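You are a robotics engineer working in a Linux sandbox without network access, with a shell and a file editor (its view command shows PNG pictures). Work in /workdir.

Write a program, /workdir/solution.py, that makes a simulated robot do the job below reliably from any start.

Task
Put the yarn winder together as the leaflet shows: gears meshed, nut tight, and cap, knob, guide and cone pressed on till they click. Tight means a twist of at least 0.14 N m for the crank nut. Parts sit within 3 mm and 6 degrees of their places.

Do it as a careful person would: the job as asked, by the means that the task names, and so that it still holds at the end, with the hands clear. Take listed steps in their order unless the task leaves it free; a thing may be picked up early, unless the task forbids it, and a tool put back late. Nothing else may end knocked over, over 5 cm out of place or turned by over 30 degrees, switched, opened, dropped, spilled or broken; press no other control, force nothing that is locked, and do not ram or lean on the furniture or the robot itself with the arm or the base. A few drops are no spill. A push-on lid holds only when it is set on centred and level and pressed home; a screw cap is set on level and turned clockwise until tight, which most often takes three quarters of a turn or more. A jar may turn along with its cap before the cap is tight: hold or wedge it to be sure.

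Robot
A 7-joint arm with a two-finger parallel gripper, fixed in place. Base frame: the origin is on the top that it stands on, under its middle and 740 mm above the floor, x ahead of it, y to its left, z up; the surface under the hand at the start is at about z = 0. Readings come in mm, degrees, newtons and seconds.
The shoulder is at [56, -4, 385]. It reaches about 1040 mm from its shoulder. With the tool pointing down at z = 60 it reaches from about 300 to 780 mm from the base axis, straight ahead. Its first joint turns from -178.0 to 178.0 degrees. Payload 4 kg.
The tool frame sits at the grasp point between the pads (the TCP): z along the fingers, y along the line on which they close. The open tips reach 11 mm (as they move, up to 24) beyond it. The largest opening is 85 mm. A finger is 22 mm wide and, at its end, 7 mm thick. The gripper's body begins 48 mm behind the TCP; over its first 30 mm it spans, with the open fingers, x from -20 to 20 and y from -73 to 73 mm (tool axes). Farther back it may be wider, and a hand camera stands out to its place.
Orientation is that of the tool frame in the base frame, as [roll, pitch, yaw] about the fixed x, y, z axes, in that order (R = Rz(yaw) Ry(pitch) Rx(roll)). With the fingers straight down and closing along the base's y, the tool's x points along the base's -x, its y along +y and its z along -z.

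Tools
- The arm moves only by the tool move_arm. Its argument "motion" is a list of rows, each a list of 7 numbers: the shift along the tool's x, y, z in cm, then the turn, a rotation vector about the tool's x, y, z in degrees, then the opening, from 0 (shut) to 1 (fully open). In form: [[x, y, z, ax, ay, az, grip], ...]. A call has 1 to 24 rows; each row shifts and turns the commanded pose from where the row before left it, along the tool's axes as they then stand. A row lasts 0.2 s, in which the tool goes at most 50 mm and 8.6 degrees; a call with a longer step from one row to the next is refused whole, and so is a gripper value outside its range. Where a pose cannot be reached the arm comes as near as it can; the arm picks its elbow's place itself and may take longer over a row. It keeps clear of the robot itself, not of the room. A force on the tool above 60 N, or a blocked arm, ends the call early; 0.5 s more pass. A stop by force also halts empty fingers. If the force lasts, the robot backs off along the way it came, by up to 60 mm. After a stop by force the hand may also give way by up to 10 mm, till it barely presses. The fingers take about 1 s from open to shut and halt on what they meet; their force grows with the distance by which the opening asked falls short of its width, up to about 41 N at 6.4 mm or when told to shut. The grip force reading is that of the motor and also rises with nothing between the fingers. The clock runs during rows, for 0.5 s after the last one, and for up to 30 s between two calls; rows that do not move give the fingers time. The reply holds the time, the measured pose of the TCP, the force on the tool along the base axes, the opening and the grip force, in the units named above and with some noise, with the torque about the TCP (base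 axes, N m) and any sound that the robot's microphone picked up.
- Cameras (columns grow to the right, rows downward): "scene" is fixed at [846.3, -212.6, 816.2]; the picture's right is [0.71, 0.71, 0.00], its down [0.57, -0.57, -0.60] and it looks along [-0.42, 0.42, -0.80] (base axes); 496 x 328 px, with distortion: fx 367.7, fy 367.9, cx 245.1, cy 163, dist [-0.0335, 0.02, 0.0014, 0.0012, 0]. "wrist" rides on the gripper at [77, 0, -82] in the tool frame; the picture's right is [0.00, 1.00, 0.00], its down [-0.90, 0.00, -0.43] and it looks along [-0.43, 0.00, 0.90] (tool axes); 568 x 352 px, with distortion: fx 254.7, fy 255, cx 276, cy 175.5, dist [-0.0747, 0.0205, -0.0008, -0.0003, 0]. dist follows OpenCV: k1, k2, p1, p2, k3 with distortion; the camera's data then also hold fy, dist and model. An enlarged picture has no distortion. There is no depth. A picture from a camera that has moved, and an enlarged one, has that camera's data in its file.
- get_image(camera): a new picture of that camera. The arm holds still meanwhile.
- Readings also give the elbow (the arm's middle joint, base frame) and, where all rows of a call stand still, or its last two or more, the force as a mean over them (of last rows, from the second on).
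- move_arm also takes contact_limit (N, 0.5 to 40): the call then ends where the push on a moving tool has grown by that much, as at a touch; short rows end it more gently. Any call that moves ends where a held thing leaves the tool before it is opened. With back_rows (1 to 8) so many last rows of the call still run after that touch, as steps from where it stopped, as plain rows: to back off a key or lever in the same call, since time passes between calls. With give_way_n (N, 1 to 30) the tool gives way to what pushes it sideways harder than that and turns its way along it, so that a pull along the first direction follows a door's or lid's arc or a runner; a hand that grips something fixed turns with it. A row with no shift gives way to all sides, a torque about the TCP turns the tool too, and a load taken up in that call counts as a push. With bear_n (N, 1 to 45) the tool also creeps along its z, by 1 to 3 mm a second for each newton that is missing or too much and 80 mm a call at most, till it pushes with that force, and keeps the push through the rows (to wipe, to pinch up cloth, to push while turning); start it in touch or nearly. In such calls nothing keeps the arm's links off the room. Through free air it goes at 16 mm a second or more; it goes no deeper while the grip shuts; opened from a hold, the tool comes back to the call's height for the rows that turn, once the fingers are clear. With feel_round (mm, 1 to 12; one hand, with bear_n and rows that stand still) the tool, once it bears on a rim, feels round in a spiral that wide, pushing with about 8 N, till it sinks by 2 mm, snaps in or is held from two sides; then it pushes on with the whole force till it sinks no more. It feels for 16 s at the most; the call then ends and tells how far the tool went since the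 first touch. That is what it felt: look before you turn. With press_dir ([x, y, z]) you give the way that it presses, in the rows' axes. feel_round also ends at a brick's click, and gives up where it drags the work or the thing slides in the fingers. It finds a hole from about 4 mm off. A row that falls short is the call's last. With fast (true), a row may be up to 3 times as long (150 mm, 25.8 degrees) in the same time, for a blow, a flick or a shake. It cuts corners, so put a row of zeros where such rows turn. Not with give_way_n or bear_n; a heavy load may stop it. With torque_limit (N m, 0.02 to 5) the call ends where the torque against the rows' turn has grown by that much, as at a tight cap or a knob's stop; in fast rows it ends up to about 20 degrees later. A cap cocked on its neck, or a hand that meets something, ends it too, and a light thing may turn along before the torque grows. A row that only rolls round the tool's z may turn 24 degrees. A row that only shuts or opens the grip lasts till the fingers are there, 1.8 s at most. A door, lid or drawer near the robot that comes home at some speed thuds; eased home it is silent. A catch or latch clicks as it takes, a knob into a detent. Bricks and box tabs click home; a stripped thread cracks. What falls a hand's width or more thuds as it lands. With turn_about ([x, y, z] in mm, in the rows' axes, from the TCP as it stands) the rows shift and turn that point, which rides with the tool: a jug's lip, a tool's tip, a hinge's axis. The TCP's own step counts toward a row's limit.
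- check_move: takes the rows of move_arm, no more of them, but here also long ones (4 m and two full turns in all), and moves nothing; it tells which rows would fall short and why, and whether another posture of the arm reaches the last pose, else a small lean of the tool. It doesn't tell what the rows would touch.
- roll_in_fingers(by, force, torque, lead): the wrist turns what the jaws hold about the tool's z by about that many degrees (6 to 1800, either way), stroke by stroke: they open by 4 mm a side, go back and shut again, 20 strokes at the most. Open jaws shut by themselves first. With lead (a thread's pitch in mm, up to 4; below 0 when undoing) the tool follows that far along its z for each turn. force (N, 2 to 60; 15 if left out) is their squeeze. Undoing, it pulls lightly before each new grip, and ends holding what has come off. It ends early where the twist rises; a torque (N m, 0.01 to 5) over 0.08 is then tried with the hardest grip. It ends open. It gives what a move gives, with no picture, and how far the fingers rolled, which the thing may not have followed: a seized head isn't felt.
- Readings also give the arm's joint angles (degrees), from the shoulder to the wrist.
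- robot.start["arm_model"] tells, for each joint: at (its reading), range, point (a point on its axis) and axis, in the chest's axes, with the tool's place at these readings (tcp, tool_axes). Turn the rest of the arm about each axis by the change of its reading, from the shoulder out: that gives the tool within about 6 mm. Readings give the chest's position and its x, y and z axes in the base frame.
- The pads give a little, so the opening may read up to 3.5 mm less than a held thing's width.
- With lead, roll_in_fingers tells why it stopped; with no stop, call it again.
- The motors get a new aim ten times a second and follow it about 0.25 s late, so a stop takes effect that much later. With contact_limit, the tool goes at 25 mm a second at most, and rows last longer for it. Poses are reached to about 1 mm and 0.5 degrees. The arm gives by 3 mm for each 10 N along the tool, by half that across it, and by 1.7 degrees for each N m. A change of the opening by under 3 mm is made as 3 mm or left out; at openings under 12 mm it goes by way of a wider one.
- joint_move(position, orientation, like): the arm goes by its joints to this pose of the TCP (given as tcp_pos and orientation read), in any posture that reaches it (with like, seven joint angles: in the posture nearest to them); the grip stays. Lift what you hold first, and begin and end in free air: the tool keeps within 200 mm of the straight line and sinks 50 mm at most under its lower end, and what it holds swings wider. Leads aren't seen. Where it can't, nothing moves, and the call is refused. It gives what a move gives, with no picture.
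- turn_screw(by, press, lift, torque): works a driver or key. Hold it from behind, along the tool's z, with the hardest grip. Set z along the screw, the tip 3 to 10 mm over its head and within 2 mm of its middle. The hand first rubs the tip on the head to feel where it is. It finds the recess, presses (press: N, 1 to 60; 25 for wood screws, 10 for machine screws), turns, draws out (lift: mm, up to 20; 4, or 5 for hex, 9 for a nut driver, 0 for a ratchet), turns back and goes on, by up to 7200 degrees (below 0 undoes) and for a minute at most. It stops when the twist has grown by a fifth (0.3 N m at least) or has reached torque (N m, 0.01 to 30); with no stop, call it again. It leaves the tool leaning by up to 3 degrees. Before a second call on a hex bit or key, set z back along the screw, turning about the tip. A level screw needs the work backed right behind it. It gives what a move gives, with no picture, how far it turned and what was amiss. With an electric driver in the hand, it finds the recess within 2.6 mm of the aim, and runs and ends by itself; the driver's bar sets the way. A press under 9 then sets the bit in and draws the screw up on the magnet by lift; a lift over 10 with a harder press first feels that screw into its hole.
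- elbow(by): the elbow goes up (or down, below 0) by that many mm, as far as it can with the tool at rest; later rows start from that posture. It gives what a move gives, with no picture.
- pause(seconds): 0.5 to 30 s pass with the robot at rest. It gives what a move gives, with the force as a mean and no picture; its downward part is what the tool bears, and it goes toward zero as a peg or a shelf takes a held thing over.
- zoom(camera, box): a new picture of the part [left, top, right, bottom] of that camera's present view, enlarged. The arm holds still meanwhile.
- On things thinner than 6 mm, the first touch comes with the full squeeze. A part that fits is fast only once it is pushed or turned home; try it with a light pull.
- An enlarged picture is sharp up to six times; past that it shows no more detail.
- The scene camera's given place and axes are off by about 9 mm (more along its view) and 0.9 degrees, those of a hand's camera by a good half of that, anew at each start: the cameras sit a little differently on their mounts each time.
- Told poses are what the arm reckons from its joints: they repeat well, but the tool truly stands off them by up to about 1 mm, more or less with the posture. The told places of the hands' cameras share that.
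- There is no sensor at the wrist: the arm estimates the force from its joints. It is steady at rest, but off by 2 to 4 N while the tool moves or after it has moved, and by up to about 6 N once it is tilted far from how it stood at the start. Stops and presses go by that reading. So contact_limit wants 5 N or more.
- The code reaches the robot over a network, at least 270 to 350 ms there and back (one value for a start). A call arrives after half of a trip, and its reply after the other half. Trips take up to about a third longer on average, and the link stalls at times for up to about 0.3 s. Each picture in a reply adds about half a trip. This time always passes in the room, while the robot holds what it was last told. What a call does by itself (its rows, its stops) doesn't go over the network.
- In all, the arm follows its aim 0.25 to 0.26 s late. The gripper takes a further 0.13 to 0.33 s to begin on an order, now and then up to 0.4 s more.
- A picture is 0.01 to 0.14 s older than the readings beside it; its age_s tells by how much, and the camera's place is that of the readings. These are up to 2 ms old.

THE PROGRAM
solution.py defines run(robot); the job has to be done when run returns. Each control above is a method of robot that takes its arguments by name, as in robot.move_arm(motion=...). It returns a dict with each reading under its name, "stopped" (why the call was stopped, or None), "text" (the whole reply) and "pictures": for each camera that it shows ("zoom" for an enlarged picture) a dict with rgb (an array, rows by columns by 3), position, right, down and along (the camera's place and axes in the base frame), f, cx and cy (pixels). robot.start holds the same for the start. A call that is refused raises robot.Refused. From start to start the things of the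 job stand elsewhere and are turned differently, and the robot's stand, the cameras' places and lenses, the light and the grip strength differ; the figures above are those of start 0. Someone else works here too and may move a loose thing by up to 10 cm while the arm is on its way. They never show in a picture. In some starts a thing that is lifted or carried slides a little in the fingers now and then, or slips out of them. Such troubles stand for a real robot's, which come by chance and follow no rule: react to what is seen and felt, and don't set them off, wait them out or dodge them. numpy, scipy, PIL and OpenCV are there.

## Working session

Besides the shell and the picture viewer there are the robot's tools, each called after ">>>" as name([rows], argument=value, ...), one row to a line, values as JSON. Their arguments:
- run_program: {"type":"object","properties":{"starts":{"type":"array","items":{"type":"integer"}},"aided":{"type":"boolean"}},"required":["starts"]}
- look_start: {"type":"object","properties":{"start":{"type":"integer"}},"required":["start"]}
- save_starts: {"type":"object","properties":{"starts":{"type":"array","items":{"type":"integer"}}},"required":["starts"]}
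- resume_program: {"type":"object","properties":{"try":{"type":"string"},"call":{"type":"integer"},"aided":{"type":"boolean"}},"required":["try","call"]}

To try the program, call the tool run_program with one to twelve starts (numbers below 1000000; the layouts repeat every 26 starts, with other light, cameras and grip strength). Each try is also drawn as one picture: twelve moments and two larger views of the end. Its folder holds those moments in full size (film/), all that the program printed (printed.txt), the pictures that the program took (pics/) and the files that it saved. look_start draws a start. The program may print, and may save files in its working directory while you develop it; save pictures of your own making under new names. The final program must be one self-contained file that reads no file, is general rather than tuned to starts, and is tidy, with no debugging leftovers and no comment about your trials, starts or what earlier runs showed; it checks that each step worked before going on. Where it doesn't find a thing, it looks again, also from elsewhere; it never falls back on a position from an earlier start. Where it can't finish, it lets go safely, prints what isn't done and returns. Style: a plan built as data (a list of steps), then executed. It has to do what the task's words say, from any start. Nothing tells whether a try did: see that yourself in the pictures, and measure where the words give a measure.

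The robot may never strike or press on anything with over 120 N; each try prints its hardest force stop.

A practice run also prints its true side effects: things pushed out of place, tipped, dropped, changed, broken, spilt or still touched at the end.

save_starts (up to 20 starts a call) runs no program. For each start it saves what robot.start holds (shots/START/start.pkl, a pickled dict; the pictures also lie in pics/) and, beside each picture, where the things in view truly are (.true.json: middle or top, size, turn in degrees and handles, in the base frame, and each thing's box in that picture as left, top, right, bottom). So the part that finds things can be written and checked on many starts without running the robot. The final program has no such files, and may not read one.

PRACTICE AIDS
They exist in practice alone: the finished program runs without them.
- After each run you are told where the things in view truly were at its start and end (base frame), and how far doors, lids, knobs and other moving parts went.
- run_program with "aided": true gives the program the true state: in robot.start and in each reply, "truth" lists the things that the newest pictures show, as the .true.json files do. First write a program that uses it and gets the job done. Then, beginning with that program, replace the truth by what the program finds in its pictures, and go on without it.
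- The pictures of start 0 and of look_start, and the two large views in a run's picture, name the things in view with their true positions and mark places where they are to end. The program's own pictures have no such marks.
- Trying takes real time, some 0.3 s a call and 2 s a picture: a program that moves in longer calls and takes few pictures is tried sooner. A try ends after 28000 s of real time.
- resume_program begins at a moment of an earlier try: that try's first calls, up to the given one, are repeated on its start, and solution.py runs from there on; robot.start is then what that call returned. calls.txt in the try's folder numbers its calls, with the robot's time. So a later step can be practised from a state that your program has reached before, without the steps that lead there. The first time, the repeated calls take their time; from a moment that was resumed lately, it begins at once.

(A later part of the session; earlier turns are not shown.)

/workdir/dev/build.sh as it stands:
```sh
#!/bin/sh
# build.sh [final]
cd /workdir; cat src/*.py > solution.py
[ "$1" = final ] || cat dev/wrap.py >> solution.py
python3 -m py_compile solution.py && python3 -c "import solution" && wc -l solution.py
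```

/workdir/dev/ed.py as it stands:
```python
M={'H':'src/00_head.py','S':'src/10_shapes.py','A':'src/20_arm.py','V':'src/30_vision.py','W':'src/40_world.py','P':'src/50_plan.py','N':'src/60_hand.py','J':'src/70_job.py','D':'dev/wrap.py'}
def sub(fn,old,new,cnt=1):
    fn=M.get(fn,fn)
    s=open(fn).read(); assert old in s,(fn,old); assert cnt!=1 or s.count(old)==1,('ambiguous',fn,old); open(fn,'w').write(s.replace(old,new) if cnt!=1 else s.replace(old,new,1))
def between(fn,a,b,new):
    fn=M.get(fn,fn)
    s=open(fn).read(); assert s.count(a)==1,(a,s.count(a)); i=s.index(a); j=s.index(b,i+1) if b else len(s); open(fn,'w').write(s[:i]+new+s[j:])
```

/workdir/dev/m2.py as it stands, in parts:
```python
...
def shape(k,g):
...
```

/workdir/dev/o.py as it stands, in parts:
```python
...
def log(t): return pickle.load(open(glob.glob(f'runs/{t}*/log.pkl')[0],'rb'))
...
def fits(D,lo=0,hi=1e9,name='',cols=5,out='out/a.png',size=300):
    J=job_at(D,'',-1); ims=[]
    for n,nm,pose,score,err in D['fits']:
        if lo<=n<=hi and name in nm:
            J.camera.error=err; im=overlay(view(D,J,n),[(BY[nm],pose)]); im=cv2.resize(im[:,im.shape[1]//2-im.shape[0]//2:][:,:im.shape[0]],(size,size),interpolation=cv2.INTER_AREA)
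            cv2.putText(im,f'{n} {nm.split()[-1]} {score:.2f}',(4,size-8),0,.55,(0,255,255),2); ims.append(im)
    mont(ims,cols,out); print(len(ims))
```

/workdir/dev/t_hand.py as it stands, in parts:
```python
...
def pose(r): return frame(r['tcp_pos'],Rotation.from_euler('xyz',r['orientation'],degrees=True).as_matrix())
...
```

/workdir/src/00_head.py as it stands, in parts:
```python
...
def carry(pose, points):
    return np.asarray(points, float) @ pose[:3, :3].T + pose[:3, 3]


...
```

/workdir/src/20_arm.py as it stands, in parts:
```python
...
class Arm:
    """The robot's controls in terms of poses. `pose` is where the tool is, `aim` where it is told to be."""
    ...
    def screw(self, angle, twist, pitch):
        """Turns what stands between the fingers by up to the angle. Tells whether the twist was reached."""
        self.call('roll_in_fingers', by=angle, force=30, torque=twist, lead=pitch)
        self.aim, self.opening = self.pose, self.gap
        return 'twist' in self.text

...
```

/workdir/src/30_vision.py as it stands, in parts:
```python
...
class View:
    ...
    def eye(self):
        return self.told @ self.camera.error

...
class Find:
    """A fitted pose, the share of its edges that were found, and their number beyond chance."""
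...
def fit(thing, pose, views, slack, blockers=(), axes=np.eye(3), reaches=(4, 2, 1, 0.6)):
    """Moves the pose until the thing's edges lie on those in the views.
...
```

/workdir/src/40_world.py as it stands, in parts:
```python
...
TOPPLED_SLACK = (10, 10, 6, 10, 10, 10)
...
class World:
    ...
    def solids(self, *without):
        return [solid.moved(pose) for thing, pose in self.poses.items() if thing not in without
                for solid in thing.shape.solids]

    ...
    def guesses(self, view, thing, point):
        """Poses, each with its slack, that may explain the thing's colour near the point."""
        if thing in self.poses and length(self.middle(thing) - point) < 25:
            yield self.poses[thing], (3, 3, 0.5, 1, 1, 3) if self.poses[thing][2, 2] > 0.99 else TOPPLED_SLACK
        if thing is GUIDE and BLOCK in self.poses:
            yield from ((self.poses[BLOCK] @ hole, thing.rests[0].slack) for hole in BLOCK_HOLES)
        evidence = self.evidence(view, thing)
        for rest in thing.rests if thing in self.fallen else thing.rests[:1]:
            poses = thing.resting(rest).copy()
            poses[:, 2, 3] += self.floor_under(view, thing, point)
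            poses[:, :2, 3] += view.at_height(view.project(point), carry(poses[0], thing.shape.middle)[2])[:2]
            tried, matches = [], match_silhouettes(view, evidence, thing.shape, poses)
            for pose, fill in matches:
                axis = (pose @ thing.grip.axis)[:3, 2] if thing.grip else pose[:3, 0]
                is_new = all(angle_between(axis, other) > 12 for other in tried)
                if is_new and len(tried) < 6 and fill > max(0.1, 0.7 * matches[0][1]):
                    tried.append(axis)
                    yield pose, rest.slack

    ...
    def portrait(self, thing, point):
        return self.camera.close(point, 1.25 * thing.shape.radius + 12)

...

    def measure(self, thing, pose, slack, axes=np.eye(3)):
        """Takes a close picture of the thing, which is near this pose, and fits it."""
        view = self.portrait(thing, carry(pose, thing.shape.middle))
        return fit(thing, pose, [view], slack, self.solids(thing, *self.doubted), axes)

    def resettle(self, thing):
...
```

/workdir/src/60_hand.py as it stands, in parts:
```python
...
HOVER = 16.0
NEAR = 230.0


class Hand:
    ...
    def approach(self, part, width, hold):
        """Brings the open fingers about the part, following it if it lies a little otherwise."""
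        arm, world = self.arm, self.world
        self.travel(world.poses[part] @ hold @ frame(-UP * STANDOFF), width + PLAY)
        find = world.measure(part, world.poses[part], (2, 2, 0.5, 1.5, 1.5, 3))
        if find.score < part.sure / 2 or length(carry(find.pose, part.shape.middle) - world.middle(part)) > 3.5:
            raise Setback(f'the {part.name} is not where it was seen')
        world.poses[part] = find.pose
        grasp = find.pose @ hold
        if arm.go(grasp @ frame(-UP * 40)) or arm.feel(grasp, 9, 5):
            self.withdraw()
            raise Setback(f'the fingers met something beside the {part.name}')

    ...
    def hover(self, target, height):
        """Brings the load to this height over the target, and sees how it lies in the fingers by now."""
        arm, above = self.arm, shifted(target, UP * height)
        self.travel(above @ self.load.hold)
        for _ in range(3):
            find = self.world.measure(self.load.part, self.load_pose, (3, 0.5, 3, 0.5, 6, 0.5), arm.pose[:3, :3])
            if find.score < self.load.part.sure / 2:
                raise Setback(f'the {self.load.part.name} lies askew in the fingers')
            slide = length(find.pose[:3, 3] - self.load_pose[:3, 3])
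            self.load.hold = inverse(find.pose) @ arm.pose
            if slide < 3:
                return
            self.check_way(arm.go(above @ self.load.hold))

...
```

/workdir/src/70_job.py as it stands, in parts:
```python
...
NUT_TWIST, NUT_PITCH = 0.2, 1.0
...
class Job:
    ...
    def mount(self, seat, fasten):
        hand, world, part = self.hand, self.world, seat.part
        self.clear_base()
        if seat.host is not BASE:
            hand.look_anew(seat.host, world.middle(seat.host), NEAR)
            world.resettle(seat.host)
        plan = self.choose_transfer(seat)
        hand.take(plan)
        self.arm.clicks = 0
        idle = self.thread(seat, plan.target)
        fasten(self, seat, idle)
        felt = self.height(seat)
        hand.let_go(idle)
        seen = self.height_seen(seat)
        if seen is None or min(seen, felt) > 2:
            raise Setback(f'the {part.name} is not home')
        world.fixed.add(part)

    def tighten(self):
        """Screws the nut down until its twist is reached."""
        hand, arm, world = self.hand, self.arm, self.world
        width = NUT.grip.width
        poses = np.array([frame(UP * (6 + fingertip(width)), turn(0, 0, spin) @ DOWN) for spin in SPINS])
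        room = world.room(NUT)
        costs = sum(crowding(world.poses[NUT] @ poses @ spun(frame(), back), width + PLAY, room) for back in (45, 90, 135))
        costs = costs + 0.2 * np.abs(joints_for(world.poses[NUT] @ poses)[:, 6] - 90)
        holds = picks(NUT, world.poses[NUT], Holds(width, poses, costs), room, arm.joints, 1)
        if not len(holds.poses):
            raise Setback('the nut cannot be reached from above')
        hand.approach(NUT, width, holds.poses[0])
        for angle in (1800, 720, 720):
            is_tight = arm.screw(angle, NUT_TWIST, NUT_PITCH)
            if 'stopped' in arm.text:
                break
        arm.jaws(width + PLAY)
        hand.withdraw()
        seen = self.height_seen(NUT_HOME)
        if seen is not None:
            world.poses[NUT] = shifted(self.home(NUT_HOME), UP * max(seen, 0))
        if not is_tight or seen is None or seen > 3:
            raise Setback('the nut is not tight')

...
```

```bash
cd /workdir && cat > /tmp/e.py <<'E'
exec(open('dev/ed.py').read())
sub('W','yield self.poses[thing], (3, 3, 0.5, 1, 1, 3) if self.poses[thing][2, 2] > 0.99 else TOPPLED_SLACK','yield self.poses[thing], (3, 3, 0.5, 1, 1, 3)')
sub('W','''    def measure(self, thing, pose, slack, axes=np.eye(3)):
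        """Takes a close picture of the thing, which is near this pose, and fits it."""
        view = self.portrait(thing, carry(pose, thing.shape.middle))
        return fit(thing, pose, [view], slack, self.solids(thing, *self.doubted), axes)
''','''    def measure(self, thing, pose, slacks, axes=np.eye(3)):
        """Takes a close picture of the thing and fits it, with a later slack only where that is clearly better."""
        view, best = self.portrait(thing, carry(pose, thing.shape.middle)), Find(pose)
        for slack in slacks:
            find = fit(thing, pose, [view], slack, self.solids(thing, *self.doubted), axes)
            if find.support > best.support + 2.5 and find.score > 1.12 * best.score:
                best = find
        return best
''')
sub('N','(2, 2, 0.5, 1.5, 1.5, 3))','[(2, 2, 0.5, 1.5, 1.5, 3)])')
sub('N','self.load_pose, (3, 0.5, 3, 0.5, 6, 0.5), arm.pose[:3, :3])','self.load_pose, SLIDES, arm.pose[:3, :3])')
sub('N','NEAR = 230.0\n','NEAR = 230.0\nSLIDES = [(0.5, 0.5, 0.3, 0.5, 2, 0.5), (3, 0.5, 3, 0.5, 6, 0.5)]\n')
sub('J','if seen is None or min(seen, felt) > 2:','if seen is None or seen > 5 or min(seen, felt) > 2:')
sub('J','for angle in (1800, 720, 720):','for _ in range(6):')
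sub('J','arm.screw(angle, NUT_TWIST','arm.screw(900, NUT_TWIST')
E
python3 /tmp/e.py && dev/build.sh
```

```text
1858 solution.py
```

>>> run_program(starts=[2,3], aided=true)

```text
start 2: the program ran to its end; ended at 769 s after 306 calls; force stops 0; side effects: winder guide is still touched; picture: runs/020_start2/film.png
truly, at the start (base frame, mm): small gear middle [363.0, 397.0, 27.0], turned -113.0 degrees; idler gear middle [272.0, 315.0, 12.0], turned 7.0 degrees; crank gear middle [417.0, 155.0, 13.0], turned -2.0 degrees; crank nut middle [579.0, 426.0, 8.0], turned -56.0 degrees; axle cap middle [530.0, 215.0, 8.0], turned 129.0 degrees; crank knob middle [648.0, 414.0, 9.0], turned 29.0 degrees; yarn guide middle [851.0, 259.0, 69.0], turned 27.0 degrees; winding cone middle [602.0, 369.0, 30.0], turned 106.0 degrees
truly, at the end (base frame, mm): small gear middle [480.0, 295.0, 45.0], turned -127.0 degrees; idler gear middle [525.0, 295.0, 30.0], turned 4.0 degrees; crank gear middle [593.0, 295.0, 31.0], turned -40.0 degrees; crank nut middle [593.0, 295.0, 50.0], turned -80.0 degrees; axle cap middle [526.0, 295.0, 51.0], turned 143.0 degrees; crank knob middle [615.0, 277.0, 48.0], turned 123.0 degrees; yarn guide middle [413.0, 295.0, 102.0], turned 35.0 degrees; winding cone middle [622.0, 79.0, 30.0], turned 29.0 degrees; leaflet middle [520.0, 573.0, 133.0], turned 0.0 degrees; flower painting middle [15.0, 405.0, 60.0], turned 0.0 degrees; slotted block middle [15.0, 405.0, 10.0], turned 0.0 degrees; peg block middle [807.0, 236.0, 17.0], turned 27.0 degrees
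6 #290]     joint 0  [243.9 365.   72.9] tilt 36 F [-1.7  1.1  0.3] g 0.0 [ 39  56   0 104 -45  48 -25] 
[ 727.6 #291]     move_ 3  [243.7 365.   73. ] tilt 36 F [-1.5  1.1  0.5] g 24.8  
[ 727.6 #292] measure yarn guide s=0.20 sup=-3 at [232.  369.6  15.6] tilt 90.3 err [0.  2.6 6.6] ttilt 90 moved [0.83, -0.28, -0.07] [-0.  -0.   0.1]
[ 729.4 #293]     move_ 2  [236.2 368.3  60.8] tilt 36 F [-1.1 -0.2  0.6] g 24.8  
[ 731.8 #294]     move_ 8 {'contact_limit': 9} [214.2 378.   28.7] tilt 36 F [-0.1 -0.6  0.6] g 24.8  
[ 733.4 #295]     move_ 1  [214.4 377.7  28.8] tilt 36 F [-0.2 -0.4  0.2] g 15.5  
[ 734.9 #296]     move_ 3  [214.  377.2  52.5] tilt 36 F [ 0.1 -1.5 -1.2] g 15.5  
[ 737.2 #297]     move_ 7  [214.2 377.6 182.6] tilt 36 F [-0.5  0.  -0.8] g 15.5  
[ 740.2 #298]     joint 0  [262.  410.  105.5] tilt 17 F [0.6 0.4 1.7] g 15.5 [ 53  43  -1 116 -50  19 -27] 
[ 743.1 #299]     joint 0  [331.9 369.5  95.7] tilt 24 F [-0.4  1.5 -0.7] g 15.5 [ 64  44  -1 125 -64 -18 -11] 
[ 745.9 #300]     joint 0  [392.2 295.4 182.8] tilt 54 F [-0.2  2.8 -0.6] g 15.5 [ 75  46   1 134 -75 -53   0] 
[ 747.7 #301]     move_ 5  [392.8 294.8  97.5] tilt 54 F [-0.2  1.4 -0.7] g 15.5  
[ 747.7 #302] measure yarn guide s=0.26 sup=5 at [406.  294.9 116.9] tilt 1.0 err [-7.   0.9 -1.1] ttilt 1 moved [0.0, -0.15, 0.0] [ 0.1 -0.8  0.1]
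[ 749.5 #303]     move_ 2  [393.  294.9  85.9] tilt 55 F [-0.1  2.6 -1.6] g 15.5  
[ 751.3 #304]     move_ 10 {'contact_limit': 8} [393.2 294.9  80.9] tilt 55 F [ 0.8  2.3 -1.1] g 15.5  ['stopped in row 5: the force on the tool changed by as much as was asked; the commanded pose now lies on the ro']
[ 768.8 #305]     move_ 3 {'bear_n': 10, 'feel_round': 4} [392.8 295.2  79.1] tilt 56 F [0.5 0.6 8.2] g 15.5  ['the tool went since the first touch: [-0.5, 0.4, -1.5]']
press in the guide: the yarn guide does not go on to its post
press in the guide: there is no room for the yarn guide
press in the guide: there is no room for the yarn guide
press in the guide: there is no room for the yarn guide
press in the guide: there is no room for the yarn guide
Not done: press in the guide, press on the cone
[ 768.8 #305] ===== stand clear cpu 49
stand clear: there is no room for the yarn guide
stand clear: there is no room for the yarn guide
stand clear: there is no room for the yarn guide
stand clear: there is no room for the yarn guide
stand clear: there is no room for the yarn guide
stand clear: there is no room for the yarn guide
[ 768.8 #305] END cpu 50

start 3: the program ran to its end; ended at 653 s after 256 calls; force stops 0; side effects: winder guide is still touched; picture: runs/020_start3/film.png
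truly, at the start (base frame, mm): small gear middle [300.0, 251.0, 27.0], turned -61.0 degrees; idler gear middle [440.0, 403.0, 12.0], turned -48.0 degrees; crank gear middle [191.0, 330.0, 13.0], turned 50.0 degrees; crank nut middle [516.0, 411.0, 8.0], turned -163.0 degrees; axle cap middle [606.0, 400.0, 8.0], turned -10.0 degrees; crank knob middle [832.0, 263.0, 9.0], turned 136.0 degrees; yarn guide middle [808.0, 353.0, 69.0], turned -6.0 degrees; winding cone middle [618.0, 223.0, 30.0], turned -43.0 degrees; leaflet middle [470.0, 574.0, 133.0], turned 0.0 degrees
truly, at the end (base frame, mm): small gear middle [430.0, 295.0, 45.0], turned -62.0 degrees; idler gear middle [475.0, 295.0, 30.0], turned -32.0 degrees; crank gear middle [543.0, 295.0, 31.0], turned -50.0 degrees; crank nut middle [543.0, 295.0, 50.0], turned -174.0 degrees; axle cap middle [475.0, 295.0, 51.0], turned 37.0 degrees; crank knob middle [561.0, 274.0, 48.0], turned -32.0 degrees; yarn guide middle [351.0, 297.0, 117.0], turned -1.0 degrees; winding cone middle [618.0, 223.0, 30.0], turned -43.0 degrees; leaflet middle [470.0, 574.0, 133.0], turned 0.0 degrees; flower painting middle [-35.0, 405.0, 60.0], turned 0.0 degrees; slotted block middle [-35.0, 405.0, 10.0], turned 0.0 degrees
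.5 172.2] tilt 13 F [-1.6 -1.7  0. ] g 26.4 [ 30  61   2  51   9  76 -72] 
[ 623.9 #241]     joint 0  [711.4 408.3 284. ] tilt 45 F [-1.  -1.5 -1.4] g 26.4 [ 48  66   0  34  46  75 -88] 
[ 626.7 #242]     move_ 7  [711.2 407.8 156. ] tilt 45 F [-0.6 -1.9  0.4] g 0.0  
[ 626.7 #243] recognise yarn guide [808.  352.5  69.5] s=0.55 sup=50 at [811.2 351.6  69.4] tilt 0.3 err [ 3.2 -1.4  0.4] ttilt 0
[ 626.7 #244] TAKE yarn guide cost 28 width 16 tilts 36 36 to [354.2 295.4  16.7] hold [-11.9   0.   53.1]
[ 632.8 #245]     joint 0  [766.7 356.2 102. ] tilt 36 F [ 1.1  1.3 -0.1] g 0.0 [ 36  68   1  58  44  33 -75] 
[ 634.9 #246]     move_ 3  [766.8 356.3 101.9] tilt 36 F [ 1.3  1.2 -0.1] g 24.9  
[ 634.9 #247] measure yarn guide s=0.43 sup=31 at [810.8 351.8  69.4] tilt 1.5 err [ 2.8 -1.2  0.4] ttilt 0 moved [-0.36, 0.12, -0.05] [ 0.8 -0.9 -0. ]
[ 636.7 #248]     move_ 2  [775.5 355.   88.6] tilt 37 F [-0.2  0.7 -1.4] g 24.9  
[ 639.1 #249]     move_ 8 {'contact_limit': 9} [799.6 353.3  57. ] tilt 37 F [-1.6 -1.4 -1.2] g 24.9  
[ 640.5 #250]     move_ 1  [799.4 353.4  57.2] tilt 37 F [-1.6 -1.5 -0.8] g 16.0  
[ 641.9 #251]     move_ 3  [799.1 353.1  80.9] tilt 37 F [-0.6 -1.7 -2.2] g 16.0  
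[ 644.0 #252]     move_ 6  [799.1 353.  180.8] tilt 37 F [ 1.9 -1.9 -2. ] g 16.0  
[ 647.2 #253]     joint 0  [559.3 389.8 171.1] tilt 37 F [3.8 1.2 0.3] g 16.0 [  52   49   -1   91   63   37 -109] 
[ 650.6 #254]     joint 0  [342.1 296.  181.1] tilt 36 F [ 1.2 -0.5 -0.5] g 16.0 [  69   34   -2  132   87   35 -154] 
[ 652.5 #255]     move_ 5  [342.4 295.7 104.8] tilt 36 F [ 2.  1. -1.] g 16.0  
[ 652.5 #256] measure yarn guide s=0.10 sup=-12 at [354.2 295.3 116.8] tilt 1.2 err [ 3.2 -1.7 -0.2] ttilt 1 moved [0.08, 0.06, 0.02] [ 0.  -1.2  0. ]
press in the guide: the yarn guide lies askew in the fingers
press in the guide: there is no room for the yarn guide
press in the guide: there is no room for the yarn guide
press in the guide: there is no room for the yarn guide
press in the guide: there is no room for the yarn guide
press in the guide: there is no room for the yarn guide
Not done: press in the guide, press on the cone
[ 652.5 #256] ===== stand clear cpu 37
stand clear: there is no room for the yarn guide
stand clear: there is no room for the yarn guide
stand clear: there is no room for the yarn guide
stand clear: there is no room for the yarn guide
stand clear: there is no room for the yarn guide
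stand clear: there is no room for the yarn guide
[ 652.5 #256] END cpu 38
```

>>> run_program(starts=[4,5], aided=true)

```text
start 4: the program ran to its end; ended at 1031 s after 428 calls; force stops 0; side effects: none; picture: runs/021_start4/film.png
truly, at the start (base frame, mm): small gear middle [328.0, 352.0, 27.0], turned -141.0 degrees; idler gear middle [508.0, 107.0, 12.0], turned 141.0 degrees; crank gear middle [328.0, 108.0, 13.0], turned -84.0 degrees; crank nut middle [525.0, 348.0, 8.0], turned 96.0 degrees; axle cap middle [579.0, 175.0, 8.0], turned 44.0 degrees; crank knob middle [566.0, 400.0, 9.0], turned -115.0 degrees; yarn guide middle [924.0, 370.0, 69.0], turned 3.0 degrees; winding cone middle [697.0, 110.0, 39.0], turned 92.0 degrees; flower painting middle [65.0, 405.0, 60.0], turned 0.0 degrees; ledge peg middle [119.0, 285.0, 25.0], turned 0.0 degrees; slotted block middle [65.0, 405.0, 10.0], turned 0.0 degrees; peg stand middle [95.0, 285.0, 13.0], turned 0.0 degrees; leaflet middle [577.0, 555.0, 133.0], turned -1.0 degrees; brass nut middle [125.0, 200.0, 8.0], turned 180.0 degrees
truly, at the end (base frame, mm): small gear middle [530.0, 295.0, 45.0], turned -168.0 degrees; idler gear middle [575.0, 294.0, 30.0], turned 128.0 degrees; crank gear middle [643.0, 295.0, 31.0], turned -46.0 degrees; axle cap middle [576.0, 295.0, 51.0], turned 45.0 degrees; yarn guide middle [924.0, 370.0, 69.0], turned 3.0 degrees; winding cone middle [697.0, 110.0, 39.0], turned 92.0 degrees; peg block middle [874.0, 366.0, 17.0], turned 3.0 degrees; leaflet middle [577.0, 555.0, 133.0], turned -1.0 degrees
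2   0  34 -45  52  55] 
Traceback (most recent call last):
  File "solution.py", line 1855, in run
    try: _run(robot)
         ~~~~^^^^^^^
  File "solution.py", line 1755, in run
    if not job.attempt(step):
           ~~~~~~~~~~~^^^^^^
  File "solution.py", line 1772, in new
    r = old(self, *a, **k)
  File "solution.py", line 1772, in new
    r = old(self, *a, **k)
  File "solution.py", line 1772, in new
    r = old(self, *a, **k)
  File "solution.py", line 1712, in attempt
    step.action(self, *step.arguments)
    ~~~~~~~~~~~^^^^^^^^^^^^^^^^^^^^^^^
  File "solution.py", line 1664, in mount
    plan = self.choose_transfer(seat)
  File "solution.py", line 1590, in choose_transfer
    hand.inspect(part)
    ~~~~~~~~~~~~^^^^^^
  File "solution.py", line 1772, in new
    r = old(self, *a, **k)
  File "solution.py", line 1406, in inspect
    self.look_anew(thing, middle, NEAR)
    ~~~~~~~~~~~~~~^^^^^^^^^^^^^^^^^^^^^
  File "solution.py", line 1772, in new
    r = old(self, *a, **k)
  File "solution.py", line 1387, in look_anew
    self.look_at(point, distance, wish, thing)
    ~~~~~~~~~~~~^^^^^^^^^^^^^^^^^^^^^^^^^^^^^^
  File "solution.py", line 1375, in look_at
    self.travel(viewpoint(point, distance, wish, self.camera, self.arm.joints, self.world.room(),
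    ~~~~~~~~~~~^^^^^^^^^^^^^^^^^^^^^^^^^^^^^^^^^^^^^^^^^^^^^^^^^^^^^^^^^^^^^^^^^^^^^^^^^^^^^^^^^^
  File "solution.py", line 1372, in travel
    self.check_way(arm.go(*after[1:]))
                   ~~~~~~^^^^^^^^^^^^
  File "solution.py", line 436, in go
    return self.follow([between for a, b in zip([self.aim, *poses], poses) for between in line(a, b)])
           ~~~~~~~~~~~^^^^^^^^^^^^^^^^^^^^^^^^^^^^^^^^^^^^^^^^^^^^^^^^^^^^^^^^^^^^^^^^^^^^^^^^^^^^^^^^
  File "solution.py", line 424, in follow
    stopped = self.call('move_arm', motion=rows, **options)['stopped']
              ~~~~~~~~~^^^^^^^^^^^^^^^^^^^^^^^^^^^^^^^^^^^^
  File "solution.py", line 1771, in new
    if before: before(self, *a, **k)
               ~~~~~~^^^^^^^^^^^^^^^
  File "solution.py", line 1824, in _guard
    if _S['t'] - _S.setdefault('t_step', 0) > 330 or _S['t'] > _LIMIT: raise RuntimeError('dev time limit')
                                                                       ^^^^^^^^^^^^^^^^^^^^^^^^^^^^^^^^^^^^
RuntimeError: dev time limit

[1030.5 #428] END cpu 71

start 5: the program ran to its end; ended at 770 s after 294 calls; force stops 0; side effects: none; picture: runs/021_start5/film.png
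truly, at the start (base frame, mm): small gear middle [457.0, 320.0, 27.0], turned -136.0 degrees; idler gear middle [248.0, 339.0, 12.0], turned 75.0 degrees; crank gear middle [151.0, 233.0, 13.0], turned 107.0 degrees; crank nut middle [765.0, 231.0, 8.0], turned -62.0 degrees; axle cap middle [481.0, 96.0, 8.0], turned 77.0 degrees; crank knob middle [458.0, 144.0, 9.0], turned 72.0 degrees; yarn guide middle [759.0, 348.0, 69.0], turned 2.0 degrees; winding cone middle [532.0, 98.0, 39.0], turned 15.0 degrees; leaflet middle [470.0, 524.0, 133.0], turned 0.0 degrees; flower painting middle [-35.0, 355.0, 60.0], turned 0.0 degrees
truly, at the end (base frame, mm): idler gear middle [475.0, 245.0, 30.0], turned 41.0 degrees; crank gear middle [543.0, 245.0, 31.0], turned -43.0 degrees; crank nut middle [543.0, 245.0, 50.0], turned -86.0 degrees; axle cap middle [475.0, 245.0, 51.0], turned 122.0 degrees; crank knob middle [564.0, 226.0, 48.0], turned 128.0 degrees; yarn guide middle [355.0, 245.0, 82.0], turned -4.0 degrees; winding cone middle [427.0, 248.0, 114.0], turned -56.0 degrees; leaflet middle [470.0, 524.0, 133.0], turned 0.0 degrees; peg block middle [709.0, 346.0, 17.0], turned 3.0 degrees
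.3 209.4 168.8] tilt 45 F [-2.4 -2.5  0.5] g 0.0  
[ 719.3 #272]     joint 0  [460.9 159.1 125. ] tilt 26 F [-1.3 -0.1  0.4] g 0.0 [ 15  53   2  84 -12  67 -93] 
[ 722.8 #273]     joint 0  [526.5  72.2 168.7] tilt 35 F [-2.   3.5 -0.4] g 0.0 [-13  42   0 108 -53  45 -45] 
[ 725.4 #274]     move_ 5  [525.7  72.6  89.1] tilt 35 F [-1.1  2.2  0. ] g 42.4  
[ 725.4 #275] measure winding cone s=0.54 sup=85 at [533.6  96.7  39.6] tilt 84.8 err [ 1.6 -1.3  0.6] ttilt 85 moved [-0.16, -0.83, -0.04] [-0.7  0.1  0.2]
[ 727.2 #276]     move_ 2  [528.3  80.6  76.6] tilt 34 F [-2.1  2.6 -0.3] g 42.4  
[ 729.9 #277]     move_ 9 {'contact_limit': 9} [533.  102.9  43.2] tilt 34 F [-3.1  2.1  0.2] g 42.4  
[ 731.8 #278]     move_ 1  [533.2 102.5  43.6] tilt 34 F [-3.   1.9  0.7] g 36.9  
[ 733.2 #279]     move_ 3  [532.2 102.7  68. ] tilt 34 F [-1.3  2.  -1.5] g 36.9  
[ 735.4 #280]     move_ 5  [532.7 102.5 148.1] tilt 34 F [-1.4  1.6 -2.2] g 36.9  
[ 748.1 #281]     joint 0  [432.4 247.6 147. ] tilt 51 F [-2.8 -0.7  0.1] g 36.9 [  7  61  -3  81 -35  78 142] 
[ 749.5 #282]     move_ 3  [432.2 247.5 139.3] tilt 51 F [-2.3 -0.1  1.4] g 36.9  
[ 749.5 #283] measure winding cone s=0.48 sup=59 at [427.3 250.8 145.5] tilt 1.5 err [-0.7  0.8  1.5] ttilt 2 moved [1.52, -0.18, 0.51] [ 0.1 -1.5  0.2]
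[ 751.5 #284]     move_ 2  [433.9 246.4 126.6] tilt 53 F [-1.7  0.7 -0.2] g 36.9  
[ 754.2 #285]     move_ 8 {'contact_limit': 8} [434.3 246.6 111. ] tilt 53 F [-2.4  1.7  3.1] g 36.9  ['stopped in row 8: the force on the tool changed by as much as was asked; the commanded pose now lies on the ro']
[ 754.2 #285] threaded 2.6 off [0.9 0.3]
[ 755.9 #286]     move_ 4  [433.8 246.8 110.8] tilt 52 F [0.4 1.1 6. ] g 36.9  
[ 757.6 #287]     move_ 4  [433.6 247.4 110.5] tilt 52 F [-1.1 -0.3 12.2] g 36.9  
[ 759.3 #288]     move_ 4  [433.4 247.8 110.3] tilt 52 F [-1.4 -1.5 16.7] g 36.9  
[ 761.1 #289]     move_ 5  [433.2 247.8 109.3] tilt 53 F [-1.6 -2.  21.1] g 36.9  ['heard: snap']
[ 761.1 #289] let go at [430.6 247.2  58.9] in base [-45.7   1.7  58.9]
[ 763.2 #290]     move_ 6  [433.2 247.6 109.4] tilt 53 F [-1.5  1.4 12.3] g 36.9  
[ 765.0 #291]     move_ 1  [433.1 247.5 109.4] tilt 53 F [-2.3  2.4  1.4] g 42.4  
[ 767.1 #292]     move_ 6  [465.2 217.6 138.1] tilt 52 F [-3.2  0.5  0. ] g 42.4  
[ 767.1 #293] SEEN winding cone 1.0871298765353288
[ 767.1 #293] ===== stand clear cpu 40
[ 769.8 #294]     move_ 6  [465.3 217.8 259.7] tilt 52 F [-2.7  1.7  0.1] g 42.4  
[ 769.8 #294] END cpu 40
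```

```bash
cd /workdir; ls -ld --time-style=full-iso runs/02*; ls -l --time-style=full-iso runs/02*/printed.txt
```

```text
drwxr-xr-x 4 agent agent 4096 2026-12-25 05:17:36.907150592 +0000 runs/020_start2
drwxr-xr-x 4 agent agent 4096 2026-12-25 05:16:28.675150592 +0000 runs/020_start3
drwxr-xr-x 4 agent agent 4096 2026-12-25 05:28:40.451150592 +0000 runs/021_start4
drwxr-xr-x 4 agent agent 4096 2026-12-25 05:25:36.487150592 +0000 runs/021_start5
-rw-r--r-- 1 agent agent 33872 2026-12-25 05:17:17.983150592 +0000 runs/020_start2/printed.txt
-rw-r--r-- 1 agent agent 28632 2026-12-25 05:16:11.655150592 +0000 runs/020_start3/printed.txt
-rw-r--r-- 1 agent agent 47133 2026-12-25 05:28:16.059150592 +0000 runs/021_start4/printed.txt
-rw-r--r-- 1 agent agent 32103 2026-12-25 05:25:18.923150592 +0000 runs/021_start5/printed.txt
```

```bash
cd /workdir; sed -n '/===== press in the guide/,$p' runs/020_start2/printed.txt | cut -c1-200 | head -70
```

```text
[ 572.5 #216] ===== press in the guide cpu 34
[ 572.5 #216] inspect yarn guide
[ 572.5 #216] look for yarn guide [853.7 258.5  69.4] 230.0
[ 576.8 #217]     joint 0  [798.1 161.8 156.4] tilt 45 F [-1.   2.2  0.5] g 26.4 [ -3  65   0  63 -60  47 104] 
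[ 578.8 #218]     move_ 3  [798.  162.2 156. ] tilt 45 F [-1.   2.3  0.5] g 0.0  
[ 578.8 #219] recognise yarn guide [853.7 258.5  69.4] s=0.43 sup=32 at [852.9 260.8  69.5] tilt 0.3 err [1.9 1.8 0.5] ttilt 0
[ 578.8 #220] TAKE yarn guide cost 25 width 16 tilts 36 36 to [405.8 295.1  16.7] hold [-11.9   0.   53.1]
[ 586.2 #221]     joint 0  [814.9 238.4 162.2] tilt 36 F [ 0.2  0.7 -1.3] g 0.0 [ 14  60   0  67 -30  22  41] 
[ 588.4 #222]     move_ 4  [814.5 237.9 102. ] tilt 36 F [1.1 1.7 0.1] g 24.8  
[ 588.4 #223] measure yarn guide s=0.47 sup=37 at [854.  260.   69.4] tilt 1.4 err [3.  1.  0.4] ttilt 0 moved [1.16, -0.83, -0.03] [-0.7 -1.5 -0. ]
[ 590.2 #224]     move_ 2  [823.  242.6  89.1] tilt 37 F [-1.1  2.8  2.1] g 24.8  
[ 592.8 #225]     move_ 9 {'contact_limit': 9} [843.5 254.1  56.7] tilt 37 F [-1.8  1.9  0.3] g 24.8  
[ 594.5 #226]     move_ 1  [844.2 254.   57.3] tilt 37 F [-1.8  1.9  0.6] g 16.1  
[ 595.9 #227]     move_ 3  [844.  253.6  80.7] tilt 37 F [ 0.3  1.6 -2.5] g 16.1  
[ 597.6 #228]     move_ 4  [843.6 253.5 121.5] tilt 37 F [-0.1  0.9 -1.4] g 16.1  
[ 600.2 #229]     joint 0  [612.6 402.1  98.5] tilt 35 F [ 0.5  2.7 -0.9] g 16.1 [ 40  56   2  94 -45  -6  20] 
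[ 602.7 #230]     joint 0  [394.3 295.3 120.9] tilt 36 F [0.5 0.8 1.2] g 16.1 [ 63  45   1 129 -70 -33  10] 
[ 604.2 #231]     move_ 3  [394.3 294.5 105.2] tilt 36 F [-0.2  1.3  0.3] g 16.1  
[ 604.2 #232] measure yarn guide s=0.28 sup=7 at [405.7 295.  117. ] tilt 0.6 err [2.7 1.  0. ] ttilt 1 moved [-0.28, -0.47, -0.07] [-0.1  0.6 -0.1]
[ 606.0 #233]     move_ 2  [393.4 294.4  93.3] tilt 35 F [-0.4 -0.6  0.1] g 16.1  
[ 608.8 #234]     move_ 10 {'contact_limit': 8} [396.1 294.7  70.9] tilt 36 F [3.6 2.1 2.1] g 16.1  
[ 608.8 #234] threaded 0.5 off [2.1 0.2]
[ 610.6 #235]     move_ 5  [396.3 294.9  70.7] tilt 35 F [0.2 0.9 9.1] g 16.1  
[ 612.3 #236]     move_ 4  [396.2 295.1  69.7] tilt 36 F [-1.3  0.2 13.7] g 16.1  ['heard: snap']
[ 612.3 #236] let go at [408.  295.4  16. ] in base [-118.2    0.3   16. ]
[ 614.1 #237]     move_ 5  [396.2 295.2  69.7] tilt 36 F [0.9 0.2 6.6] g 16.1  
[ 615.9 #238]     move_ 1  [396.  295.   69.5] tilt 36 F [ 0.4  1.3 -1.7] g 25.7  
[ 618.1 #239]     move_ 7  [363.3 294.7 112. ] tilt 35 F [ 0.1  1.3 -0.9] g 25.7  
[ 618.1 #240] SEEN yarn guide 6.95172629853386
press in the guide: the yarn guide is not home
[ 618.1 #240] inspect yarn guide
[ 618.1 #240] look for yarn guide [407.7 295.6  81.5] 230.0
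[ 620.9 #241]     move_ 5  [363.3 294.9 191.6] tilt 35 F [ 0.5  0.2 -0.1] g 25.7  
[ 624.1 #242]     joint 0  [381.6 448.3 199.1] tilt 28 F [ 0.1  0.1 -1.2] g 25.7 [ 48  34   0 111 -55  14  -9] 
[ 627.4 #243]     joint 0  [424.8 286.2 220.8] tilt 15 F [ 0.7 -0.3  0.1] g 25.7 [ 30  38   0  92 -15  60 -50] 
[ 629.3 #244]     move_ 3  [425.2 285.8 221. ] tilt 15 F [ 0.6 -0.3  0.3] g 0.0  
[ 629.3 #245] recognise yarn guide [407.7 295.6  81.5] s=0.41 sup=23 at [400.5 298.2  69.5] tilt 1.0 err [ -4.5   3.2 -12.5] ttilt 0
[ 629.3 #246] TAKE yarn guide cost 134 width 16 tilts 44 45 to [172.8 392.   11. ] hold [-17.2   0.   58. ]
[ 638.6 #247]     joint 0  [375.8 212.  176.8] tilt 29 F [-0.4  0.5 -0.1] g 0.0 [  55   39    2  109   30   52 -103] 
[ 642.4 #248]     joint 0  [345.4 306.5 181.4] tilt 44 F [ 0.3  0.8 -1.5] g 0.0 [  78   40    1  126   78   45 -158] 
[ 645.2 #249]     move_ 5  [345.9 306.2 101.4] tilt 44 F [-0.6  1.8 -0.3] g 24.8  
[ 645.2 #250] measure yarn guide s=0.25 sup=4 at [400.4 298.7  69.5] tilt 1.7 err [ -4.6   3.7 -12.5] ttilt 0 moved [-0.09, 0.47, 0.01] [ 2.1 -0.4 -0.1]
[ 647.7 #251]     move_ 2  [355.2 305.1  91. ] tilt 44 F [1.  2.2 0.5] g 24.8  
[ 650.1 #252]     move_ 8 {'contact_limit': 9} [383.3 301.   61.7] tilt 44 F [-0.5  2.1 -0.9] g 24.8  
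[ 651.7 #253]     move_ 1  [382.8 298.3  62.1] tilt 44 F [-2.5 -2.   1. ] g 16.1  
[ 653.2 #254]     move_ 3  [383.3 301.1  85.7] tilt 44 F [-0.3  1.3 -1.1] g 16.1  ['heard: pop']
[ 655.1 #255]     move_ 5  [383.3 301.6 173.8] tilt 44 F [ 0.7  2.6 -1.1] g 16.1  
[ 658.7 #256]     joint 0  [289.8 114.9 155.6] tilt 47 F [ 0.2 -2.  -0.4] g 16.1 [  39   53  -31  118   49   74 -116] 
[ 662.0 #257]     joint 0  [155.9 165.1 166.8] tilt 50 F [ 0.9 -3.4 -0.8] g 16.1 [ 38  50 -15 111   2  69 -72] 
[ 665.4 #258]     joint 0  [223.8 364.8 173.9] tilt 45 F [ 0.1 -2.1 -0.8] g 16.1 [ 36  47  -1 106 -44  61 -28] 
[ 667.6 #259]     move_ 7  [223.4 364.5  44.2] tilt 45 F [-1.5 -1.1 -1.3] g 16.1  
[ 667.6 #260] measure yarn guide s=0.28 sup=7 at [230.8 365.   27. ] tilt 88.6 err [-11.2   7.    5. ] ttilt 90 moved [-0.8, -0.41, 0.73] [-0.   1.4 -0. ]
[ 670.7 #261]     move_ 10 {'contact_limit': 6} [224.8 363.9  30.9] tilt 46 F [-1.6 -1.2  1.3] g 16.1  ['stopped in row 8: the force on the tool changed by as much as was asked; the commanded pose now
[ 670.7 #261] let go at [172.6 392.2  13.1] in base [-353.5   97.4   13.1]
[ 672.1 #262]     move_ 3  [224.8 364.   31. ] tilt 46 F [-1.9 -0.9  0.5] g 16.1  
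[ 673.5 #263]     move_ 1  [224.8 364.   30.9] tilt 46 F [-1.7 -0.9  0.2] g 24.5  
[ 675.5 #264]     move_ 6  [260.  347.   69.6] tilt 46 F [ 0.2 -0.7 -1. ] g 24.5  
[ 675.5 #264] inspect yarn guide
[ 675.5 #264] look for yarn guide [231.9 364.6  13.7] 230.0
[ 678.9 #265]     joint 0  [246.5 379.4 154. ] tilt 15 F [ 0.6 -2.4 -1.2] g 24.5 [64 44  0 94  0 57 -4] 
[ 680.4 #266]     move_ 3  [241.1 381.9 153.5] tilt 15 F [ 0.4 -1.3 -1.3] g 0.0  
[ 680.4 #267] recognise yarn guide [231.9 364.6  13.7] s=0.28 sup=9 at [249.9 360.2  12.3] tilt 93.8 err [6.9 2.2 3.3] ttilt 89
[ 680.4 #269] recognise yarn guide [230.1 388.4  38.5] s=0.33 sup=19 at [244.1 361.7  10.1] tilt 78.0 err [1.1 3.7 1.1] ttilt 89
[ 680.4 #269] TAKE yarn guide cost 113 width 16 tilts 8 18 to [172.8 392.   13.4] hold [-16.4 -16.4  45. ]
[ 687.4 #270]     joint 0  [223.8 360.6  82.7] tilt 8 F [ 0.  -1.9 -0.8] g 0.0 [ 61  43   1 122 -36  13 -44] 
[ 689.4 #271]     move_ 3  [223.8 360.7  82.7] tilt 8 F [ 0.  -1.8 -0.8] g 24.8  
[ 689.4 #272] measure yarn guide s=0.32 sup=17 at [244.5 363.2  10.2] tilt 78.3 err [1.5 5.2 1.2] ttilt 89 moved [0.39, 1.5, 0.03] [-0.1  0.4  3.3]
[ 691.2 #273]     move_ 2  [223.7 363.4  68. ] tilt 8 F [ 1.5 -1.  -1.4] g 24.8  
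[ 693.6 #274]     move_ 8 {'contact_limit': 9} [220.  367.4  28.3] tilt 8 F [-1.2 -0.7 -0.7] g 24.8  
[ 695.2 #275]     move_ 1  [220.1 367.7  28.3] tilt 8 F [-1.2 -0.5 -0.5] g 16.1  
```

```bash
cd /workdir && cat > /tmp/q.py <<'E'
exec(open('dev/o.py').read())
D=log('020_start2'); fits(D,0,1e9,'guide',out='out/a.png')
D=log('020_start3'); fits(D,0,1e9,'guide',out='out/b.png')
E
OMP_NUM_THREADS=1 python3 /tmp/q.py; grep -E "calib|guide" runs/020_start3/printed.txt | cut -c1-200;  grep -E "calib" runs/02*/printed.txt | cut -c1-200
```

```text
18
6
[  14.6 #9] ===== calibrate the camera cpu 4
[  50.5 #25] calib [-5.2 -0.3  6.4] [-0.45, 0.39, 0.6] base [474.6 294.9  -1. ] -0.27
[  50.5 #33] recognise yarn guide [513.  382.   38.5] s=0.00 sup=-inf at [706.3 359.1  69.5] tilt 0.0 err [-101.7    6.1    0.5] ttilt 0
[  50.5 #34] recognise yarn guide [339.7 245.1  38.5] s=0.00 sup=-inf at [706.3 359.1  69.5] tilt 0.0 err [-101.7    6.1    0.5] ttilt 0
[  50.5 #36] look for yarn guide [610.3 254.2  38.5] 340
[  67.5 #40] recognise yarn guide [706.3 359.1  69.5] s=0.37 sup=22 at [808.  352.5  69.5] tilt 0.6 err [ 0.  -0.5  0.5] ttilt 0
[ 612.0 #237] ===== press in the guide cpu 33
[ 612.0 #237] inspect yarn guide
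[ 612.0 #237] look for yarn guide [808.  352.5  69.5] 230.0
[ 626.7 #243] recognise yarn guide [808.  352.5  69.5] s=0.55 sup=50 at [811.2 351.6  69.4] tilt 0.3 err [ 3.2 -1.4  0.4] ttilt 0
[ 626.7 #244] TAKE yarn guide cost 28 width 16 tilts 36 36 to [354.2 295.4  16.7] hold [-11.9   0.   53.1]
[ 634.9 #247] measure yarn guide s=0.43 sup=31 at [810.8 351.8  69.4] tilt 1.5 err [ 2.8 -1.2  0.4] ttilt 0 moved [-0.36, 0.12, -0.05] [ 0.8 -0.9 -0. ]
[ 652.5 #256] measure yarn guide s=0.10 sup=-12 at [354.2 295.3 116.8] tilt 1.2 err [ 3.2 -1.7 -0.2] ttilt 1 moved [0.08, 0.06, 0.02] [ 0.  -1.2  0. ]
press in the guide: the yarn guide lies askew in the fingers
press in the guide: there is no room for the yarn guide
press in the guide: there is no room for the yarn guide
press in the guide: there is no room for the yarn guide
press in the guide: there is no room for the yarn guide
press in the guide: there is no room for the yarn guide
Not done: press in the guide, press on the cone
stand clear: there is no room for the yarn guide
stand clear: there is no room for the yarn guide
stand clear: there is no room for the yarn guide
stand clear: there is no room for the yarn guide
stand clear: there is no room for the yarn guide
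stand clear: there is no room for the yarn guide
runs/020_start2/printed.txt:[  16.3 #10] ===== calibrate the camera cpu 4
runs/020_start2/printed.txt:[  48.8 #26] calib [-6.1 -2.1 -3.5] [-0.11, 0.31, 0.47] base [526.2 295.2   0.1] 0.05
runs/020_start3/printed.txt:[  14.6 #9] ===== calibrate the camera cpu 4
runs/020_start3/printed.txt:[  50.5 #25] calib [-5.2 -0.3  6.4] [-0.45, 0.39, 0.6] base [474.6 294.9  -1. ] -0.27
runs/021_start4/printed.txt:[  15.1 #8] ===== calibrate the camera cpu 4
runs/021_start4/printed.txt:calibrate the camera: the views of the base disagree
runs/021_start4/printed.txt:[  82.3 #40] calib [-0.4 -1.5 -0.9] [-0.19, 0.46, -0.84] base [576.1 294.9   0.7] 0.63
runs/021_start5/printed.txt:[  13.0 #8] ===== calibrate the camera cpu 6
runs/021_start5/printed.txt:[  49.9 #25] calib [ 0.9 -0.2 -3.6] [0.38, 0.21, -0.44] base [476.3 245.6  -0. ] 0.15
```

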